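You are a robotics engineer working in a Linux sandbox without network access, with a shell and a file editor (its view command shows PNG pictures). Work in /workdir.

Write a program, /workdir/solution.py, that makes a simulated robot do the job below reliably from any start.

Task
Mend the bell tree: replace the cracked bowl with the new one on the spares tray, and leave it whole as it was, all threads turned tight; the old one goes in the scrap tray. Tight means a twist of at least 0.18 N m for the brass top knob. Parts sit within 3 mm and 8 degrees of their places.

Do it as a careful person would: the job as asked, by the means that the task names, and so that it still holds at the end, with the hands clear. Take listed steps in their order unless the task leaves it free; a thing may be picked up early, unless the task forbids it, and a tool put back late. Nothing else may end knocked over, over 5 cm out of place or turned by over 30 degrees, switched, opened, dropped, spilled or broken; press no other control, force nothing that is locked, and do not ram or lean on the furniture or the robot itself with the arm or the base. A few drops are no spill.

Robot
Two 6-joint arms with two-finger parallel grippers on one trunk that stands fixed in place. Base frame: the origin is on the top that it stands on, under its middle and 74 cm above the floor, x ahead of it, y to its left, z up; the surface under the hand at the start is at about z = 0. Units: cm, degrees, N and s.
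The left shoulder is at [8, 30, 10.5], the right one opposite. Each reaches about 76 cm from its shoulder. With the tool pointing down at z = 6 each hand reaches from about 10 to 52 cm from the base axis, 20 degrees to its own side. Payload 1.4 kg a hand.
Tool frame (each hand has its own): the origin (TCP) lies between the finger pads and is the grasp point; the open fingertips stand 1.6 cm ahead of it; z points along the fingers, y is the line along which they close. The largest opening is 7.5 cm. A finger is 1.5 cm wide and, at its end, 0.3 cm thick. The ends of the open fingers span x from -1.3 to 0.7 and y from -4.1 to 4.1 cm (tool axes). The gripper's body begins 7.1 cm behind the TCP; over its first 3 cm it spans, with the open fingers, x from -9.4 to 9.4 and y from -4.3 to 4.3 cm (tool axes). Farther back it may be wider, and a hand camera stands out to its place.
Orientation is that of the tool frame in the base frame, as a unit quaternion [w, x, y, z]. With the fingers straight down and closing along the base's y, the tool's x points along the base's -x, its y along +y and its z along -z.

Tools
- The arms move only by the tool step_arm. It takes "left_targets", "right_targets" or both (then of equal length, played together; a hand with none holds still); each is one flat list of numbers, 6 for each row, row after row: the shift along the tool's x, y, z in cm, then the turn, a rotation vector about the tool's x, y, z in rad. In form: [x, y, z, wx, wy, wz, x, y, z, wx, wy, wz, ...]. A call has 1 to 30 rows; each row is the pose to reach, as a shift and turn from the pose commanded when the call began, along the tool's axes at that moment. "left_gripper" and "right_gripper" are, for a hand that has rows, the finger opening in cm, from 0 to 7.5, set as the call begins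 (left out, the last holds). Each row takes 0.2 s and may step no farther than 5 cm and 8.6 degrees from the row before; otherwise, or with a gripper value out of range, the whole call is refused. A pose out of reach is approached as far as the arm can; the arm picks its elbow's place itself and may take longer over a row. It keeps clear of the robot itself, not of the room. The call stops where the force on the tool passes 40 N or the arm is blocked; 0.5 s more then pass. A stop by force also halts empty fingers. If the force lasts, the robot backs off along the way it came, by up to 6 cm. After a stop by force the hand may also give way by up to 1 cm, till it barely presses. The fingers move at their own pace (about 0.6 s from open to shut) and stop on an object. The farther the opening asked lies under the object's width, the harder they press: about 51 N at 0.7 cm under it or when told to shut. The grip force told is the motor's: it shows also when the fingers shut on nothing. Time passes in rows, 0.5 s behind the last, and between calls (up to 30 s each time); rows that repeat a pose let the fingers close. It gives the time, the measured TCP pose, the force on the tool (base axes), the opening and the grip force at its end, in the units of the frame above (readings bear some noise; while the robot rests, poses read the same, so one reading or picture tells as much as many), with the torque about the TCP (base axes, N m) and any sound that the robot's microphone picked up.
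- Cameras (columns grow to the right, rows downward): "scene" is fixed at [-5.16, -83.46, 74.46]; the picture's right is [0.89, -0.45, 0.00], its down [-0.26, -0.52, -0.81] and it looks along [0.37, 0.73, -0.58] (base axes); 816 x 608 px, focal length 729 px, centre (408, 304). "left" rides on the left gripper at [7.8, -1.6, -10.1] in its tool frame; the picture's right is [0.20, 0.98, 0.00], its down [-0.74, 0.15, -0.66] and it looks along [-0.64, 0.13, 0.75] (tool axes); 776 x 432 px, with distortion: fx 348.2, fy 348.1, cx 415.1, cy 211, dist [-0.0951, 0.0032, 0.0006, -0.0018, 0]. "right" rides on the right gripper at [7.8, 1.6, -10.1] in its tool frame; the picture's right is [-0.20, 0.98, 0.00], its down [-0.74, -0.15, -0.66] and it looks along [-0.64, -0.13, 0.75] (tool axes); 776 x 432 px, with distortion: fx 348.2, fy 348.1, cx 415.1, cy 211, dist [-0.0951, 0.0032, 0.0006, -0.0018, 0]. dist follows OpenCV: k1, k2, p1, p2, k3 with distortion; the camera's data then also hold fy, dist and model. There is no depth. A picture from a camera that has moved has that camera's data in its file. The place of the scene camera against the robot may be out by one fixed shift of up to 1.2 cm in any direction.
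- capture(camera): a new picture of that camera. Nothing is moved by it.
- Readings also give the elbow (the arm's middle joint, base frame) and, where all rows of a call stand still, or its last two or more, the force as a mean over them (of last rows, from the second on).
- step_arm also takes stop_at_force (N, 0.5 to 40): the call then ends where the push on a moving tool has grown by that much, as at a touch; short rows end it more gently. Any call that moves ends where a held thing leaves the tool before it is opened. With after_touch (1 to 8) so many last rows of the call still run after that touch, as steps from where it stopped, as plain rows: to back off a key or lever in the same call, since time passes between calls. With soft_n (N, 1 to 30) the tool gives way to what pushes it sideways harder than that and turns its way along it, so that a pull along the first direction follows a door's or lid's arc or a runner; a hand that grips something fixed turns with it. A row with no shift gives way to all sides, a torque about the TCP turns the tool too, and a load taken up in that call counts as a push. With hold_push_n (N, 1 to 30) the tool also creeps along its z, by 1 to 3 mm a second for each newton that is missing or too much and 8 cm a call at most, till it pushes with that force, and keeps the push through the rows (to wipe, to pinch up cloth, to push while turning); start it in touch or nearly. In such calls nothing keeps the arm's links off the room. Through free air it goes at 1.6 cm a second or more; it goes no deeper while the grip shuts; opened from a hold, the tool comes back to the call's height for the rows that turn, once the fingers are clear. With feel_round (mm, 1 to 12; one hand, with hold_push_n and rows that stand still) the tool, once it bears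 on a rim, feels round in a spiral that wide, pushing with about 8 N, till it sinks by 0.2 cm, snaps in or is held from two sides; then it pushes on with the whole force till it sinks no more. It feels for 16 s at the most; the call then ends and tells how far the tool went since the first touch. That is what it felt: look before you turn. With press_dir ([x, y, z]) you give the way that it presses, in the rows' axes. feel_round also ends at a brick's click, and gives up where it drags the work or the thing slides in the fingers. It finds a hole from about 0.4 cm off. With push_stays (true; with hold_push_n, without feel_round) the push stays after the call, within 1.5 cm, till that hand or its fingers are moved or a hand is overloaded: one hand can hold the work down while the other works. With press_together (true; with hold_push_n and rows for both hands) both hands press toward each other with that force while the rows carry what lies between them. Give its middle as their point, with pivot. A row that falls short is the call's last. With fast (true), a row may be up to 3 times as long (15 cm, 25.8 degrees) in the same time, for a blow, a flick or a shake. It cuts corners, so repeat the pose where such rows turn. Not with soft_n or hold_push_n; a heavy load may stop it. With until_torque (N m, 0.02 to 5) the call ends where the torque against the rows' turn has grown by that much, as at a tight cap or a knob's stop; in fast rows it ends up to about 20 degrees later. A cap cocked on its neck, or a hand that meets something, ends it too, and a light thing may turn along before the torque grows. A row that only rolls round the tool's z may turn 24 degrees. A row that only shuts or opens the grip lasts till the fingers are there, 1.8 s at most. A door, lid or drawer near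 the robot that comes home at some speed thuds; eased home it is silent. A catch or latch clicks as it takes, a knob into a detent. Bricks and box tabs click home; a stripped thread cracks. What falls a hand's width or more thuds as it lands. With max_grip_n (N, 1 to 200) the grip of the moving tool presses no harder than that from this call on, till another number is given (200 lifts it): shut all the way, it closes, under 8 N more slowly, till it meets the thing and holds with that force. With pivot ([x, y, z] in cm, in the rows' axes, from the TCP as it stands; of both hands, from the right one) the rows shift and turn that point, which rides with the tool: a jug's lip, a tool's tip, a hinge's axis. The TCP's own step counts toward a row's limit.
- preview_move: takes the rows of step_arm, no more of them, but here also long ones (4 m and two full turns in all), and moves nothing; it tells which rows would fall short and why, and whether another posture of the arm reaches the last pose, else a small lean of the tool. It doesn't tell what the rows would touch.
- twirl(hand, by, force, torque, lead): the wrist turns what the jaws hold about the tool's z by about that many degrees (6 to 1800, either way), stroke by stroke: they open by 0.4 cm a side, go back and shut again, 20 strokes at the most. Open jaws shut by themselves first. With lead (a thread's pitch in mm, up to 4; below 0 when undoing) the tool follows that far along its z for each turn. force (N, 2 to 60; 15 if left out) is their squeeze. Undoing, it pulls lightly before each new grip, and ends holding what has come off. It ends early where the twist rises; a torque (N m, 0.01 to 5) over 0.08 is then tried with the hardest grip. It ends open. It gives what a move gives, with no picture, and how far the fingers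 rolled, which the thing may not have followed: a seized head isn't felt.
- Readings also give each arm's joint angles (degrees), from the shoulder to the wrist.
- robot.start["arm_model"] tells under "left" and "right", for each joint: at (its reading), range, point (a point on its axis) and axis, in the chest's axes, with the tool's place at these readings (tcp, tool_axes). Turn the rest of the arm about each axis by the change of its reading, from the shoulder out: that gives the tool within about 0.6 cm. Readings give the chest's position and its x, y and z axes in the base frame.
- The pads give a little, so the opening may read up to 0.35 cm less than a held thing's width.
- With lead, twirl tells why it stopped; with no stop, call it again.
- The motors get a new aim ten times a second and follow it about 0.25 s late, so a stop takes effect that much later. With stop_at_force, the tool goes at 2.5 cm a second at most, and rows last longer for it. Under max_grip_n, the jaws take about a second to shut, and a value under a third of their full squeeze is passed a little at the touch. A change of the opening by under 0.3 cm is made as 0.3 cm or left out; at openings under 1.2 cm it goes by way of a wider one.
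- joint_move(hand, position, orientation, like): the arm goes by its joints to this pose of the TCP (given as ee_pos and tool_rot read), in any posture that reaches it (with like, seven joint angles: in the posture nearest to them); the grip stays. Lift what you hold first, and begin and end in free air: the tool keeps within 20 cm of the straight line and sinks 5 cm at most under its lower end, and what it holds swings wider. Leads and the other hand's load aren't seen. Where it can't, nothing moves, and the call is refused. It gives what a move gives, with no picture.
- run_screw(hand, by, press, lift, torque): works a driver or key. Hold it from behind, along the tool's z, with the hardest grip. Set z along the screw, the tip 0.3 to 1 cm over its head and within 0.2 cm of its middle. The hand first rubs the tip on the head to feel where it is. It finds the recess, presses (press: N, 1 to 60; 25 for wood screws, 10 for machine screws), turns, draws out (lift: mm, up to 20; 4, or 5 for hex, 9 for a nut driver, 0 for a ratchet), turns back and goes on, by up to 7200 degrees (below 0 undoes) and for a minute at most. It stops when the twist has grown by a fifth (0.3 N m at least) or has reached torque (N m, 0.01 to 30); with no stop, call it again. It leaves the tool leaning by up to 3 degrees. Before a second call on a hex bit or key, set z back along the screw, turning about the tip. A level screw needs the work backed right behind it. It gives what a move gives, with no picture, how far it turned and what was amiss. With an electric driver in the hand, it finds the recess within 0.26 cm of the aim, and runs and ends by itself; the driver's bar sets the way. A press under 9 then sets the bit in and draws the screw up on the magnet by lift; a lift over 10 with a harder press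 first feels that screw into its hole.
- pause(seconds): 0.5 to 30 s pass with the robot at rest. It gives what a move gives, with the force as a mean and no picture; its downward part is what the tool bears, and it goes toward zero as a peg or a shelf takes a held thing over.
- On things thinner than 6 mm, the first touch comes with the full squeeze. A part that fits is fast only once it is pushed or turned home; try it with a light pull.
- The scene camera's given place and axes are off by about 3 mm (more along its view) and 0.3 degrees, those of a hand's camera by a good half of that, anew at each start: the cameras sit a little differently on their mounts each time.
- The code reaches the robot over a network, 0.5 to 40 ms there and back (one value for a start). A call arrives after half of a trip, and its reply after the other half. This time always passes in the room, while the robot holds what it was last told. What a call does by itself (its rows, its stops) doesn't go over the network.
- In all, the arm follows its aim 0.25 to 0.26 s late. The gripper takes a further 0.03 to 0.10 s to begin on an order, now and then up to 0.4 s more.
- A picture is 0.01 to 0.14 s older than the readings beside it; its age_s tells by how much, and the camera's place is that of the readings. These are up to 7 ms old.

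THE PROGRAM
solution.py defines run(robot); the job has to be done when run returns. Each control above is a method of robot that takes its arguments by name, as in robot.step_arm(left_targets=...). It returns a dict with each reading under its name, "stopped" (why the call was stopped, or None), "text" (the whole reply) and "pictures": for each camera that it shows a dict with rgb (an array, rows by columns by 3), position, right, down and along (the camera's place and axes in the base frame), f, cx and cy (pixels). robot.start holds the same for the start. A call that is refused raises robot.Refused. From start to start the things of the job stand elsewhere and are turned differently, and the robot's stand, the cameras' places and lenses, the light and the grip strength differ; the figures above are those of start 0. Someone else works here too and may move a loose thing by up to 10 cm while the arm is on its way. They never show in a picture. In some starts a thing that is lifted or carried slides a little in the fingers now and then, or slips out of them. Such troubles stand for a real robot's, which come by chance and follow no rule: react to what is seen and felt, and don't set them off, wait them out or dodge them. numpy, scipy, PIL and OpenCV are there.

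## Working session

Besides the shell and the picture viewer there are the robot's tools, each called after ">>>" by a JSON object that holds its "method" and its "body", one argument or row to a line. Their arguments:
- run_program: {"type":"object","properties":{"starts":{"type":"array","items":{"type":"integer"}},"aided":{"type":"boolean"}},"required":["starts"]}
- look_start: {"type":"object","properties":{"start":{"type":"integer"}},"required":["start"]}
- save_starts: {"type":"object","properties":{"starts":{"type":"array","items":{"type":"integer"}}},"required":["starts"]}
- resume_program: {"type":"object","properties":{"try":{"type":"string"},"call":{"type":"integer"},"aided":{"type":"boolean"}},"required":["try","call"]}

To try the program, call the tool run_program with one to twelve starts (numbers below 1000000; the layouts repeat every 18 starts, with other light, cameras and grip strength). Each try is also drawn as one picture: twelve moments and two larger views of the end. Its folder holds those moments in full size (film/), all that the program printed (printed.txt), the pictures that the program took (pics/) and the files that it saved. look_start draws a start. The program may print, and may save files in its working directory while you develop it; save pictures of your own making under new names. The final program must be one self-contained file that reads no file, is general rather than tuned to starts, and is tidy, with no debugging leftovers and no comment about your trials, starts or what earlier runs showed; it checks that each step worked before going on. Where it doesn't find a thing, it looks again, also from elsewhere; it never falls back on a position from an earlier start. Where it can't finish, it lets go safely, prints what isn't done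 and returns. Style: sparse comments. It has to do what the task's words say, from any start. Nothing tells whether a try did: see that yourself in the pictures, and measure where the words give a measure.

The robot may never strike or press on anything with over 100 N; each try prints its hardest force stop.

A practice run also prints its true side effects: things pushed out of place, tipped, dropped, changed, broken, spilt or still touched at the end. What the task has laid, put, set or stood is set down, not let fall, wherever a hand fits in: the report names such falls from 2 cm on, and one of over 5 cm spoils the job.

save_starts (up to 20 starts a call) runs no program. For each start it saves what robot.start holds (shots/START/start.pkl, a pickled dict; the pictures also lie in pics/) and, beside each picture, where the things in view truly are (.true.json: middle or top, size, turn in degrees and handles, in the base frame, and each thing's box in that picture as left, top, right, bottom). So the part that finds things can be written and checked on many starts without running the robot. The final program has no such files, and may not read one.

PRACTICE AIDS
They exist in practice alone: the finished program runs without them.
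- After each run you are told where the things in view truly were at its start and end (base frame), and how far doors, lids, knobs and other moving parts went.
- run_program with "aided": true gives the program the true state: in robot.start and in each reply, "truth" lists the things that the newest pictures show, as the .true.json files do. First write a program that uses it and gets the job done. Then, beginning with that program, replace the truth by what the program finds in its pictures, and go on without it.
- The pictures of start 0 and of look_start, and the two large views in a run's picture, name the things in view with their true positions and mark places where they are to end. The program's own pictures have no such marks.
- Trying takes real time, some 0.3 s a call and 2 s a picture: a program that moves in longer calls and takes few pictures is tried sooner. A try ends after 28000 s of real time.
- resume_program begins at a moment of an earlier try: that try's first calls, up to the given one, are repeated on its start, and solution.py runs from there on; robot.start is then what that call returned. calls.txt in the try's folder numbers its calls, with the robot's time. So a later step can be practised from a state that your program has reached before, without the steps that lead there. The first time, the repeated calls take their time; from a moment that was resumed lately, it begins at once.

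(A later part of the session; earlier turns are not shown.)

```bash
cd /workdir/dev && ls . src ../runs | head -80 && cat src/1_geo.py src/2_parts.py
```

```text
.:
a_geo.py
all.sh
base0.py
build.sh
c_parts.py
d_hand.py
e1.py
e2.py
e3.py
e4.py
e5.py
e6.py
e_head.py
ed.py
fake.py
fit0.pkl
fit6.pkl
fitall.pkl
lib.py
lib2.py
load.py
mont.py
src
t1.py
t10.py
t11.py
t12.py
t13.py
t14.py
t2.py
t3.py
t4.py
t5.py
t6.py
t7.py
t8.py
t9.py
tools.py
vis0.py
z_dev.py

../runs:
002_start0
003_start0
003_start6
004_start0
005_start0
006_start0
006_start16
006_start5
006_start6
007_start1
007_start14
008_start0
008_start1
008_start16

src:
1_geo.py
2_parts.py
3_vis.py
4_hand.py
5_job.py
"""Mends the bell tree: strips it down to the cracked bowl, swaps that for the spare and builds it up again.

The left hand does the work; the right one lends its camera for threading and scraps the old bowl.
Lengths are in cm, yaw and lean in degrees.
"""
from types import SimpleNamespace

import cv2
import numpy as np
from scipy.optimize import least_squares
from scipy.spatial.transform import Rotation

UP = np.array([0.0, 0.0, 1.0])
FLAT = np.array([1.0, 1.0, 0.0])


class Trouble(Exception):
    pass


def norm(v):
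    return float(np.linalg.norm(v))


def unit(v):
    return np.asarray(v, float) / norm(v)


def rot(v):
    return Rotation.from_rotvec(v).as_matrix()


def rotvec(R):
    return Rotation.from_matrix(R).as_rotvec()


def spin(yaw):
    return rot(np.radians(yaw) * UP)


def angle(a, b):
    return np.degrees(np.arccos(np.clip(unit(a) @ unit(b), -1, 1)))


def across(axis):
    a = unit(np.cross([0, 1, 0] if abs(axis[1]) < 0.9 else [1, 0, 0], axis))
    return a, np.cross(axis, a)


def heading(yaw):
    return np.array([np.cos(np.radians(yaw)), np.sin(np.radians(yaw)), 0.0])


def course(v):
    return np.degrees(np.arctan2(v[1], v[0]))


def attitude(yaw, lean):
    """Fingers down and closing level, then tipped by lean towards the heading yaw."""
    return spin(yaw) @ np.diag([-1.0, 1.0, -1.0]) @ rot([0, -np.radians(lean), 0])


def grid(xs, ys, z=0.0):
    return np.stack(np.meshgrid(xs, ys, [z], indexing='ij'), -1).reshape(-1, 3).astype(float)


def ramp(x, lo, hi):
    return np.clip((x - lo) / (hi - lo), 0, 1)


# Shapes are lists of coaxial convex pieces, each a profile of (radius, height).
ROD_TOP = 20.1
BASE = [np.array([(6.18, 0), (6.18, 1.16), (5.92, 1.31)])]
SPACER = [np.array([(0.66, 0), (0.75, 0.1), (0.75, 2.08), (0.64, 2.2)])]
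COLLAR = [np.array([(1.09, 0), (1.09, 0.9)])]
KNOB = [np.array([(1.3, 0.08), (1.32, 1.08), (1.12, 1.2)]),
        np.array([(0.58, 1.3), (0.71, 1.55), (0.7, 1.85), (0.5, 2.2), (0.25, 2.38), (0.02, 2.51)])]
SCRAP_TRAY = SimpleNamespace(name='scrap tray', tint='red', half=6.0, low=0.0, high=2.5, floor=0.4)
SPARES_TRAY = SimpleNamespace(name='spares tray', tint='green', half=5.3, low=0.6, high=0.6, floor=0.6)


def bowl_shape(radius):
    r = radius - 0.05
    dome = [(0.04, 1.1), (0.155, 1.35), (0.33, 1.55), (0.55, 1.71), (1, 1.77)]
    return [np.array([(r, 0.02), (r + 0.01, 0.75)] + [(r - k * (r - 0.8), z) for k, z in dome])]


def rod_shape(low):
    return [np.array([(0.28, low), (0.28, ROD_TOP - 0.1), (0.18, ROD_TOP)])]


def raised(shape, by):
    return [piece + [0, by] for piece in shape]


class Part:
    """seat: height of its foot in the tree; bite: of the fingertips, and hole: of its bore's mouth, over that foot."""

    def __init__(self, kind, name, shape, seat, tint, width, bite, hole=0.0):
        self.kind, self.name, self.shape, self.seat, self.tint = kind, name, shape, seat, tint
        self.width, self.bite, self.hole = width, bite, hole
        self.height = shape[-1][:, 1].max()
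        self.place = None


def make_stack():
    stack = []
    for i in range(6):
        z, radius = 3.69 + 2.491 * i, 3 - 0.2 * i
        stack.append(Part('spacer', 'spacer %d' % (i + 1), SPACER, z - 0.69, 'red', 1.5, 0.8))
        stack.append(Part('bowl', 'bowl %d' % (i + 1), bowl_shape(radius), z, 'brass', 2 * radius, 0.15, 1.5))
    return stack + [Part('collar', 'the collar', COLLAR, 17.95, 'red', 2.15, 0.17),
                    Part('knob', 'the knob', KNOB, 18.9, 'brass', 2.6, 0.22)]


def tree_shape(stack, origin):
    pieces = BASE + [piece for part in stack for piece in raised(part.shape, part.seat)]
    if stack[-1].kind != 'knob':
        pieces += rod_shape(stack[-1].seat + stack[-1].height)
    return raised(pieces, -origin)
```

```bash
cd /workdir/dev && cat src/3_vis.py
```

```text
class View:
    """A picture with its camera; hidden marks the pixels that show the gripper or what it holds."""

    def __init__(self, picture):
        self.rgb = picture['rgb']
        self.h, self.w = self.rgb.shape[:2]
        self.C = np.array(picture['position'], float)
        u, _, vt = np.linalg.svd(np.array([picture['right'], picture['down'], picture['along']], float))
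        self.R = u @ vt
        self.f = np.array([picture['f'], picture.get('fy', picture['f'])], float)
        self.c = np.array([picture['cx'], picture['cy']], float)
        self.dist = np.array(picture.get('dist', np.zeros(5)), float)
        r, g, b = cv2.split(self.rgb.astype(np.float32))
        self.tone = cv2.merge([(r + g + b) / 3, r - g, (r + g) / 2 - b])
        self.hidden = np.zeros((self.h, self.w), np.uint8)
        self.tints, self.maps = {}, []

    def ideal(self, P):
        q = (np.asarray(P, float) - self.C) @ self.R.T
        return q[..., :2] / np.maximum(q[..., 2:], 0.5)

    def project(self, P):
        n = self.ideal(P)
        k1, k2, p1, p2, k3 = self.dist
        x, y = n[..., 0], n[..., 1]
        r2 = np.minimum(x * x + y * y, 3.2)
        k = 1 + r2 * (k1 + r2 * (k2 + r2 * k3))
        d = np.stack([x * k + 2 * p1 * x * y + p2 * (r2 + 2 * x * x),
                      y * k + p1 * (r2 + 2 * y * y) + 2 * p2 * x * y], -1)
        return d * self.f + self.c

    def ray(self, uv):
        K = np.array([[self.f[0], 0, self.c[0]], [0, self.f[1], self.c[1]], [0, 0, 1]])
        n = cv2.undistortPointsIter(np.reshape(uv, (1, 1, 2)).astype(float), K, self.dist, None, None,
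                                    (cv2.TERM_CRITERIA_COUNT, 30, 0))
        return unit(np.r_[n.ravel(), 1] @ self.R)

    def sees(self, uv):
        ok = ((uv > 3) & (uv < [self.w - 4, self.h - 4])).all(-1)
        ij = np.rint(uv[ok]).astype(int)
        ok[ok] = self.hidden[ij[:, 1], ij[:, 0]] == 0
        return ok

    def hide(self, P, margin=2):
        poly = [cv2.convexHull(np.rint(self.project((P[:, None] + P[None]).reshape(-1, 3) / 2)).astype(np.int32))]
        cv2.fillPoly(self.hidden, poly, 1)
        cv2.polylines(self.hidden, poly, True, 1, 2 * margin + 1)

    def hide_part(self, part, p, axis):
        for piece in part.shape:
            self.hide(surface(piece, p, axis, 12))

    def tint(self, name):
        if not self.tints:
            r, g, b = cv2.split(np.log(cv2.GaussianBlur(self.rgb.astype(np.float32), (0, 0), 0.8) + 6))
            warm, yellow = r - g, g - b
            self.tints = dict(
                brass=ramp(yellow, 0.4, 0.7) * ramp(warm, 0.65, 0.45) * ramp(warm, -0.2, -0.05),
                red=ramp(warm, 0.45, 0.7) * ramp(warm - yellow, 0.05, 0.25),
                green=ramp(warm, -0.02, -0.12) * ramp(yellow, -0.02, 0.06),
                table=ramp(warm, -0.02, 0.02) * ramp(warm, 0.5, 0.4) * ramp(yellow, 0.04, 0.1)
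                * ramp(yellow, 0.6, 0.5) * ramp(g, 3.6, 3.9))
            self.tints['tree'] = np.maximum(self.tints['brass'], 0.5 * self.tints['red'])
        return self.tints[name]

    def tint_at(self, name, P):
        """How well the points match the colour, and which of them are in sight."""
        uv = self.project(P)
        seen = self.sees(uv)
        ij = np.rint(uv * seen[..., None]).astype(int)
        return self.tint(name)[ij[..., 1], ij[..., 0]] * seen, seen

    def edge_maps(self):
        """Edge strength for each of eight directions."""
        if not self.maps:
            tone = cv2.GaussianBlur(self.tone, (0, 0), 1.0)
            gx, gy = cv2.Sobel(tone, -1, 1, 0) / 8, cv2.Sobel(tone, -1, 0, 1) / 8
            xx, xy, yy = (gx * gx).sum(2), (gx * gy).sum(2), (gy * gy).sum(2)
            floor = (1.5 + 0.03 * tone[..., 0]) ** 2
            for a in np.arange(8) * np.pi / 8:
                c, s = float(np.cos(a)), float(np.sin(a))
                e = ((c * c * xx + 2 * c * s * xy + s * s * yy) / (xx + yy + floor)) ** 2
                e = cv2.GaussianBlur(e, (0, 0), 1.0)
                self.maps.append((e - 0.6 * cv2.blur(e, (15, 15)) - 0.05) * (self.hidden == 0))
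        return self.maps


def surface(piece, p, axis, count=90):
    a, b = across(axis)
    turns = np.linspace(0, 2 * np.pi, count, endpoint=False)
    ring = np.outer(np.cos(turns), a) + np.outer(np.sin(turns), b)
    return (p + piece[:, 0, None, None] * ring + piece[:, 1, None, None] * axis).reshape(-1, 3)


def outline(view, shape, p, axis, spacing=2.5, beyond=0):
    """The shape's visible contour: points in space and their outward normals in the picture."""
    eye = (view.C - p) @ axis
    cover = np.zeros((view.h + 2 * beyond, view.w + 2 * beyond), np.uint8)
    points, normals = [np.zeros((0, 3))], [np.zeros((0, 2))]
    for piece in sorted(shape, key=lambda pc: max(pc[:, 1].min() - eye, eye - pc[:, 1].max())):
        P = surface(piece, p, axis)
        hull = cv2.convexHull((view.ideal(P) * 1000).astype(np.float32), returnPoints=False)[:, 0]
        P = P[np.r_[hull, hull[0]]]
        s = np.r_[0, np.cumsum(np.linalg.norm(np.diff(view.project(P), axis=0), axis=1))]
        if not 4 * spacing < s[-1] < 5000:
            continue
        Q = np.stack([np.interp(np.arange(0, s[-1], spacing), s, P[:, i]) for i in range(3)], 1)
        uv = view.project(Q)
        d = np.roll(uv, -1, 0) - np.roll(uv, 1, 0)
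        n = np.c_[d[:, 1], -d[:, 0]] / (np.linalg.norm(d, axis=1, keepdims=True) + 1e-9)
        ij = np.rint(uv).astype(np.int32) + beyond
        ok = ((ij >= 0) & (ij < cover.shape[::-1])).all(1) if beyond else view.sees(uv)
        ok[ok] = cover[ij[ok, 1], ij[ok, 0]] == 0
        points.append(Q[ok])
        normals.append(n[ok])
        cv2.fillPoly(cover, [ij], 1)
        cv2.polylines(cover, [ij], True, 1, 2)
    return np.vstack(points), np.vstack(normals)


def edges_along(view, uv, n, reach):
    """Offsets and strengths of the colour steps along each normal."""
    s = np.arange(-reach - 1, reach + 1.01, 0.5)
    aside = np.array([-1, 0, 1.0])[:, None] * np.c_[-n[:, 1], n[:, 0]][:, None, None]
    at = uv[:, None, None] + s[:, None, None] * n[:, None, None] + aside
    line = cv2.remap(view.tone, at.reshape(len(uv), -1, 2).astype(np.float32), None, cv2.INTER_CUBIC,
                     borderMode=cv2.BORDER_REPLICATE).reshape(len(uv), len(s), 3, 3).mean(2)
    g = np.linalg.norm(line[:, 2:] - line[:, :-2], axis=2)
    lo, mid, hi = g[:, :-2], g[:, 1:-1], g[:, 2:]
    peak = (mid >= lo) & (mid > hi)
    offset = s[2:-2] + 0.25 * (lo - hi) / np.minimum(lo - 2 * mid + hi, -1e-6) * peak
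    floor = 2.5 + 0.05 * line[:, 2:-2, 0]
    return offset, peak * mid ** 2 / (mid ** 2 + floor ** 2) * np.minimum(mid / floor, 4) ** 0.5 / 2


def refine(view, shape, p, axis, spread=1.0, sway=0.1, widths=(3, 2, 1.2, 0.8, 0.6)):
    """Fits the shape's foot p and axis to the picture's edges; score is the share of its contour found."""
    p0, axis0 = p, axis
    a, b = across(axis0)
    prior = np.diag(1 / np.array([spread] * 3 + [sway] * 2) ** 2)
    for width in widths:
        Q, n = outline(view, shape, p, axis)
        if len(Q) < 10:
            return SimpleNamespace(p=p0, axis=axis0, score=0.0, support=-99.0, cov=np.linalg.inv(prior), inside=p0[None])
        uv = view.project(Q)
        offset, strength = edges_along(view, uv, n, np.ceil(2.5 * width + 1))
        moves = list(np.eye(3)) + [np.cross(a, Q - p), np.cross(b, Q - p)]
        J = np.stack([((view.project(Q + 1e-3 * m) - uv) * n).sum(1) / 1e-3 for m in moves], 1)
        lean = np.cross(axis0, axis)
        away, x = np.r_[p - p0, lean @ a, lean @ b], np.zeros(5)
        for _ in range(5):
            like = strength * np.exp(-0.5 * ((offset - (J @ x)[:, None]) / width) ** 2)
            found = like.sum(1) / (like.sum(1) + 0.15)
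            aim = (like ** 2 * offset).sum(1) / ((like ** 2).sum(1) + 1e-12)
            w = found / width ** 2 / 2
            H = J.T @ (J * w[:, None]) + prior
            x = np.linalg.solve(H, J.T @ (w * aim) - prior @ away)
        p, axis = p + x[:3], unit(rot(x[3] * a + x[4] * b) @ axis)
    return SimpleNamespace(p=p, axis=axis, score=found.mean(), support=(found - 0.3).sum(), cov=np.linalg.inv(H),
                           inside=Q - 0.3 * n @ view.R[:2])


def search(view, shape, p, axis, tint, reach, depths, rolls=(0,), keep=3):
    """Slides the shape's contour over the picture, up to reach from p, and gives the likeliest poses."""
    sight = unit(p - view.C)
    m = int(np.clip(reach * view.f[0] / norm(p - view.C), 6, 160))

    def pad(image):
        return cv2.copyMakeBorder(image.astype(np.float32), *[2 * m] * 4, cv2.BORDER_CONSTANT)

    maps, paint = [pad(e) for e in view.edge_maps()], pad(0.3 * (view.tint(tint) - 0.4) * (view.hidden == 0))
    found = []
    for depth in depths:
        for roll in rolls:
            p1, axis1 = p + depth * sight, rot(roll * sight) @ axis
            Q, n = outline(view, shape, p1, axis1, 4, m - 4)
            if len(Q) < 6:
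                continue
            uv = view.project(Q)
            bins = np.rint(np.arctan2(n[:, 1], n[:, 0]) * 8 / np.pi).astype(int) % 8
            score = np.zeros((2 * m + 1, 2 * m + 1), np.float32)
            for (u, v), (ui, vi), k in zip(np.rint(uv).astype(int) + m, np.rint(uv - 3 * n).astype(int) + m, bins):
                score += maps[k][v:v + 2 * m + 1, u:u + 2 * m + 1]
                score += paint[vi:vi + 2 * m + 1, ui:ui + 2 * m + 1]
            mid = Q.mean(0)
            for _ in range(keep):
                _, top, _, at = cv2.minMaxLoc(score)
                shift = view.ray(view.project(mid) + at - m) * norm(mid - view.C) + view.C - mid
                found.append((top / len(Q), np.array(at), p1 + shift, axis1))
                cv2.circle(score, at, 6, -999, -1)
    best = []
    for f in sorted(found, key=lambda f: -f[0]):
        if len(best) < keep and all(np.abs(f[1] - g[1]).max() > 4 for g in best):
            best.append(f)
    return [f[2:] for f in best]


def locate(view, shape, p, tint, reach, axis=UP, depths=(0,), rolls=(0,), sway=0.1):
    """The best fit of the shape near p; hue is the share of it that has the right colour."""
    fits = []
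    for pose in search(view, shape, p, axis, tint, reach, depths, rolls) or [(p, axis)]:
        fit = refine(view, shape, *pose, sway=sway)
        fit.hue = view.tint_at(tint, fit.inside)[0].mean()
        fits.append(fit)
    return max(fits, key=lambda f: f.support * (0.3 + f.hue))


def blobs(view, tint, z):
    """Patches of the colour, taken to lie at height z: place and area in cm2."""
    mask = cv2.morphologyEx(np.uint8((view.tint(tint) > 0.5) & (view.hidden == 0)), cv2.MORPH_CLOSE, np.ones((3, 3)))
    _, _, stats, middles = cv2.connectedComponentsWithStats(mask)
    found = []
    for pixels, uv in zip(stats[1:, 4], middles[1:]):
        ray = view.ray(uv)
        if pixels >= 12 and ray[2] < -0.15:
            distance = (z - view.C[2]) / ray[2]
            found.append((view.C + distance * ray, pixels * (distance / view.f[0]) ** 2 * (ray @ view.R[2]) ** 3))
    return found


def spot_tree(view, stack):
    """Where the tree stands according to one picture from afar, or None."""
    places = grid(np.arange(10, 40), np.arange(-22, 28))
    column = np.array([(x, y, z) for z in np.arange(4.5, stack[-1].seat + 1, 1.25) for x, y in ((1, 0), (-1, 0), (0, 1), (0, -1))])
    votes = view.tint_at('brass', places[:, None] + column)[0].mean(1)
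    shape, fits = tree_shape(stack, 12), []
    while len(fits) < 3 and votes.max() > 0.1:
        place = places[votes.argmax()]
        votes[np.linalg.norm(places - place, axis=1) < 6] = 0
        depths = np.arange(-10, 11, 2) if norm(place - view.C) < 65 else (0,)
        fits.append(locate(view, shape, place + 12 * UP, 'brass', 4, depths=depths, sway=0.04))
    fits = [f for f in fits if f.score > 0.5 and f.hue > 0.2 and abs(f.p[2] - 12) < 6]
    return max(fits, key=lambda f: f.support * f.hue).p * FLAT if fits else None


def fit_tray(views, tray, guess, reach):
    """The square tray that best covers its colour in these views: middle, yaw, and the share of it seen."""
    corners = np.array([(x, y, z) for x in (-tray.half, tray.half) for y in (-tray.half, tray.half)
                        for z in (tray.low, tray.high)])
    corners = np.unique((corners[:, None] + corners).reshape(-1, 3) / 2, axis=0)
    gains = [((v.tint(tray.tint) - 0.5 + 0.5 * v.tint('brass')) * (v.hidden == 0))[::2, ::2].copy() for v in views]

    def cover(x):
        P, total = corners @ spin(x[2]).T + [x[0], x[1], 0], 0
        for view, gain in zip(views, gains):
            mask = np.zeros(gain.shape, np.uint8)
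            cv2.fillConvexPoly(mask, cv2.convexHull(np.rint(view.project(P) * 8).astype(np.int32)), 1, shift=4)
            total += cv2.mean(gain, mask)[0] * cv2.countNonZero(mask) * (2 * norm(guess - view.C) / view.f[0]) ** 2
        return total

    span = np.linspace(-reach, reach, 5)
    x = max((np.array([guess[0] + i, guess[1] + j, yaw]) for i in span for j in span for yaw in range(0, 90, 15)), key=cover)
    for step in (1, 1, 1, 0.5, 0.5, 0.25, 0.25, 0.1):
        x = max((x + step * np.array([i, j, 8 * k]) for i in (0, -1, 1) for j in (0, -1, 1) for k in (0, -1, 1)), key=cover)
    return SimpleNamespace(p=x * FLAT, yaw=x[2], score=cover(x) / (2 * tray.half ** 2))


def spot_tray(views, tray):
    patches = [b for view in views for b in blobs(view, tray.tint, tray.high)
               if 8 < b[0][0] < 48 and abs(b[0][1]) < 55 and 12 < b[1] < 260]
    if not patches:
        return None
    fit = fit_tray(views, tray, max(patches, key=lambda b: b[1])[0] * FLAT, 4)
    return fit if fit.score > 0.15 else None


FINGER_EDGE = np.array([(0.76, 1.83, -4), (0.68, 0.7, -1), (0.67, 0.28, 1.54), (0.67, 0, 1.54), (-0.49, 0, 1.59),
                        (-2.17, 0, -0.5), (-3.92, 0.05, -3)])
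KNUCKLE = [(0.68, 0.7, -1), (0.68, 0, -1), (-2.5, 0, -1), (-2.5, 0.7, -1)]
FINGER_BODY = [np.array(KNUCKLE + [(0.67, 0.28, 1.54), (0.67, 0, 1.54), (-0.49, 0, 1.59), (-0.49, 0.28, 1.59)]),
               np.array(KNUCKLE + [(0.9, 3.0, -6.9), (0.9, 0, -6.9), (-7, 0, -7.2), (-7, 3.0, -7.2)])]
PALM = np.array([(x, y, z) for x in (-9, -0.6) for y in (-6.8, 6.8) for z in (-6.6, -8.5)])


def hide_fingers(view, p, R, gap, sides=(-1, 1)):
    for body in [(piece + [0, gap / 2, 0]) * [1, side, 1] for piece in FINGER_BODY for side in sides] + [PALM]:
        view.hide(p + body @ R.T)


def finger_shift(view, p, R, gap):
    """How far the fingers appear from where the camera's data put them, in tool axes."""
    P, T = [], []
    for side in (-1, 1):
        V = (FINGER_EDGE + [0, gap / 2, 0]) * [1, side, 1]
        for i, count in enumerate((10, 12, 4, 8, 10, 10)):
            P += list(np.linspace(V[i], V[i + 1], count + 2)[1:-1])
            T += [V[i + 1] - V[i]] * count
    P, T, x = np.array(P), np.array(T), np.zeros(3)
    for width in (8, 6, 4, 3, 2, 1.5, 1, 1):
        Q = p + (P + x) @ R.T
        uv = view.project(Q)
        d = view.project(Q + 1e-3 * T @ R.T) - uv
        n = np.c_[d[:, 1], -d[:, 0]] / np.linalg.norm(d, axis=1, keepdims=True)
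        offset, strength = edges_along(view, uv, n, np.ceil(2.5 * width))
        like = strength ** 2 * np.exp(-0.5 * (offset / width) ** 2)
        aim, w = offset[np.arange(len(P)), like.argmax(1)], like.max(1) / (like.max(1) + 0.1) / width ** 2
        J = np.stack([((view.project(Q + 1e-3 * e) - uv) * n).sum(1) / 1e-3 for e in R.T], 1)
        x += np.linalg.solve(J.T @ (J * w[:, None]) + 100 * np.eye(3), J.T @ (w * aim) - 100 * x)
    return x
```

```bash
cd /workdir/dev && cat src/4_hand.py
```

```text
JOINTS = [0, 1, 3, 4, 5, 6]
LEAN = 32
OVER_TREE = 24.5
CAMERA = np.array([8.5, 0, -10])
HULL = np.vstack([PALM, CAMERA, [(0, -4, 0), (0, 4, 0), (4, 0, -11), (-9, 0, -17)]])


class Hand:
    """One arm. Its poses p, R allow for the joints' offsets; foot is where it sees the tree stand."""

    def __init__(self, robot, side):
        self.robot, self.side = robot, side
        model, chest = robot.start['arm_model'][side], np.array(robot.start['chest position'])
        self.zero = np.radians(model['at'])[JOINTS]
        self.limits = np.radians(model['range'])[JOINTS] + [0.02, -0.02]
        self.points = np.array(model['point'])[JOINTS] + chest
        self.axes = np.array([unit(model['axis'][i]) for i in JOINTS])
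        self.tool = np.array(model['tcp']) + chest, rot(rotvec(np.array(model['tool_axes']).T))
        self.shoulder = self.points[0] * FLAT
        self.offsets, self.foot, self.part, self.load = np.zeros(6), None, None, None
        self.read(robot.start)
        self.resync()
        self.mount = finger_shift(View(robot.start['pictures'][side]), self.p, self.R, self.gap)

    def chain(self, q):
        R, t, points, axes = np.eye(3), np.zeros(3), [], []
        for point, axis, turn in zip(self.points, self.axes, rot(self.axes * (q - self.zero)[:, None])):
            points.append(R @ point + t)
            axes.append(R @ axis)
            R, t = R @ turn, t + R @ (point - turn @ point)
        return R @ self.tool[0] + t, R @ self.tool[1], np.array(points), np.array(axes)

    def solve(self, p, R, q=None):
        if q is None:
            q = np.radians([self.bearing(p) * self.axes[0, 2], 0, 100, 55, 90, 0])
        for _ in range(40):
            here, turned, points, axes = self.chain(q + self.offsets)
            miss = np.r_[p - here, 20 * rotvec(R @ turned.T)]
            if norm(miss) < 2e-3:
                return q
            J = np.vstack([np.cross(axes, here - points).T, 20 * axes.T])
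            step = np.linalg.solve(J.T @ J + 0.5 * np.eye(6), J.T @ miss)
            q = np.clip(q + step * min(1, 0.4 / np.abs(step).max()), *self.limits.T)
        return None

    def bearing(self, p):
        return course(p - self.shoulder)

    def read(self, reply):
        def get(name):
            return np.array(reply['%s_%s' % (self.side, name)], float)

        self.told = get('ee_pos'), Rotation.from_quat(np.roll(get('tool_rot'), -1)).as_matrix()
        self.q = np.radians(get('joint angles'))[JOINTS]
        self.gap, self.squeeze, self.torque = float(get('finger_gap')), float(get('finger_force')), get('torque')
        self.p, self.R = self.corrected(*self.told)

    def resync(self):
        self.sent, self.astray = self.told, True
        self.aim, self.trim = (self.p, self.R), np.zeros(3)

    def corrected(self, p, R):
        p0, R0 = self.chain(self.q)[:2]
        p1, R1 = self.chain(self.q + self.offsets)[:2]
        return p1 + R1 @ R0.T @ (p - p0), R1 @ R0.T @ R

    def set_offsets(self, offsets):
        self.offsets = offsets
        self.p, self.R = self.corrected(*self.told)
        self.aim, self.trim = self.corrected(*self.sent), np.zeros(3)

    def look(self):
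        view = View(self.robot.capture(camera=self.side)['pictures'][self.side])
        view.C, R = self.corrected(view.C - self.told[1] @ self.mount, view.R.T)
        view.R = R.T
        hide_fingers(view, self.p, self.R, self.gap)
        DEV.shot(self, view)  #DEV
        return view

    def between(self, start, end, count):
        """Poses on the way from start to end, swinging round the shoulder."""
        b0, b1 = self.bearing(start[0]), self.bearing(end[0])
        p0, p1 = spin(-b0) @ (start[0] - self.shoulder), spin(-b1) @ (end[0] - self.shoulder)
        R0 = spin(-b0) @ start[1]
        turn = rotvec(spin(-b1) @ end[1] @ R0.T)
        swings = [(k, spin(b0 + k * (b1 - b0))) for k in np.arange(1, count + 1) / count]
        return [(self.shoulder + S @ (p0 + k * (p1 - p0)), S @ rot(k * turn) @ R0) for k, S in swings]

    def plan(self, stops, pace, swing):
        q, rows = self.q, []
        for start, end in zip([self.aim] + stops, stops):
            way = [start] + self.between(start, end, 4)
            need = 4 * max(max(norm(b[0] - a[0]) / pace, np.degrees(norm(rotvec(b[1] @ a[1].T))) / swing)
                           for a, b in zip(way, way[1:]))
            for p, R in self.between(start, end, int(need) + 1):
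                q = self.solve(p + self.trim, R, q)
                if q is None:
                    return None
                rows.append(self.chain(q)[:2])
        return rows

    def targets(self, rows):
        p0, R0 = self.sent
        return {self.side + '_targets': np.ravel([np.r_[R0.T @ (p - p0), rotvec(R0.T @ R)] for p, R in rows]).tolist()}

    def follow(self, stops, pace=4.0, swing=8.0, grip=None, wait=0, **options):
        """Runs through the poses; False if the move was cut short."""
        rows = self.plan(stops, pace, swing)
        if rows is None:
            raise Trouble('the %s hand cannot get to %s' % (self.side, np.round(stops[-1][0], 1)))
        rows += rows[-1:] * wait
        if swing > 8:
            options['fast'] = True
        if grip is not None:
            options[self.side + '_gripper'] = float(np.clip(grip, 0, 7.5))
        if grip:
            self.part = None
        for i in range(0, len(rows), 30):
            reply = self.robot.step_arm(**self.targets(rows[i:i + 30]), **options)
            self.read(reply)
            self.sent = rows[i:i + 30][-1]
            DEV.moved(self, stops[-1], reply)  #DEV
            if reply['stopped'] or 'out of reach' in reply['text']:
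                self.resync()
                return False
        self.aim = stops[-1]
        return True

    def move(self, p, R=None, **options):
        return self.follow([(p, self.aim[1] if R is None else R)], **options)

    def shift(self, by, **options):
        return self.move(self.aim[0] + by, **options)

    def fingers(self, gap, wait=1, **options):
        return self.follow([self.aim], grip=gap, wait=wait, **options)

    def settle(self, p, R=None, within=0.12, tries=3, **options):
        """Moves, then trims away what the joints' friction left over."""
        ok = self.move(p, R, **options)
        for _ in range(tries):
            if not ok or norm(p - self.p) < within:
                break
            self.trim = np.clip(self.trim + 0.8 * (p - self.p), -0.6, 0.6)
            ok = self.move(p)
        return ok

    def anchor(self):
        """After a stop the commanded pose is known only roughly; an absolute move in free air sets it anew."""
        p, R = self.told
        try:
            self.read(self.robot.joint_move(hand=self.side, position=p.tolist(),
                                            orientation=np.roll(Rotation.from_matrix(R).as_quat(), 1).tolist(),
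                                            like=np.insert(np.degrees(self.q), 2, 0).tolist()))
        except self.robot.Refused:
            return
        self.sent, self.astray = (p, R), False
        self.set_offsets(self.offsets)

    def headroom(self, p):
        """The height at which the hand and its camera pass safely there."""
        if self.foot is None:
            return OVER_TREE + 2
        near = min(norm((p - back * heading(self.bearing(p)) - self.foot) * FLAT) for back in (0, 6, 12))
        return float(np.clip(OVER_TREE - 0.9 * (near - 11), 8, OVER_TREE))

    def clear(self, p, R):
        P = p + HULL @ R.T
        return p[2] > ROD_TOP + 3 or np.all((P[:, 2] > OVER_TREE) | (np.linalg.norm((P - self.foot) * FLAT, axis=1) > 7))

    def eased(self, p, R):
        """The pose, with the hand turned to point outwards as far as the wrist or the tree demand."""
        turn = rotvec(attitude(self.bearing(p), 42) @ R.T)
        for k in np.linspace(0, 1, 9):
            A = rot(k * turn) @ R
            if self.solve(p + 1.5 * UP, A) is not None and (self.foot is None or self.clear(p, A)):
                break
        return p, A

    def route(self, p, R):
        if norm((p - self.aim[0]) * FLAT) < 2:
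            return [(p, R)]
        way = [self.aim] + self.between(self.aim, (p, R), int(norm(p - self.aim[0]) / 7) + 1)
        way = [(np.r_[at[:2], max(at[2], self.headroom(at))], turned) for at, turned in way]
        rise = [(np.r_[self.aim[0][:2], z], self.aim[1]) for z in np.arange(self.aim[0][2] + 3.5, way[0][0][2] - 1, 3.5)]
        fall = [(np.r_[p[:2], z], R) for z in np.arange(p[2] + 3.5, way[-1][0][2] - 1, 3.5)[::-1]]
        stops = [self.eased(*pose) for pose in rise + way + fall if min(norm(pose[0] - self.aim[0]), norm(pose[0] - p)) > 0.5]
        return stops + [(p, R)]

    def travel(self, p, R, **options):
        for _ in range(3):
            if self.astray and self.p[2] > self.headroom(self.p) - 1:
                self.anchor()
            self.trim = np.zeros(3)
            if self.follow(self.route(p, R), **options):
                return
        raise Trouble('the %s hand is held up on its way' % self.side)

    def fits(self, p, R):
        """Whether the arm can take the pose, clear of the tree and of the robot."""
        camera = (p + R @ CAMERA) * FLAT
        if (p[2] < ROD_TOP and not self.clear(p, R)) or (p[2] < 16 and norm(camera - self.shoulder) < 12):
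            return False
        q = self.solve(p, R)
        if q is None or self.solve(p + UP, R, q) is None:
            return False
        return 'short' not in self.robot.preview_move(**self.targets([self.chain(q)[:2]]))['text']

    def look_at(self, point):
        """A picture of the table around the point, or None if the hand cannot get there."""
        for turn in (0, 35, -35, 70, -70):
            yaw = self.bearing(point) + turn
            p, R = point * FLAT + 15 * UP - 3.5 * heading(yaw), attitude(yaw, 0)
            if self.fits(p, R):
                self.travel(p, R)
                return self.look()
        return None

    def carry(self, part, foot, axis):
        self.part, self.load = part, (self.R.T @ (foot - self.p), self.R.T @ axis)

    def loaded(self):
        """Foot and axis of the held part."""
        return self.p + self.R @ self.load[0], self.R @ self.load[1]

    def holds(self, part):
        return -0.36 < self.gap - part.width < 0.12 and self.squeeze > 8
```

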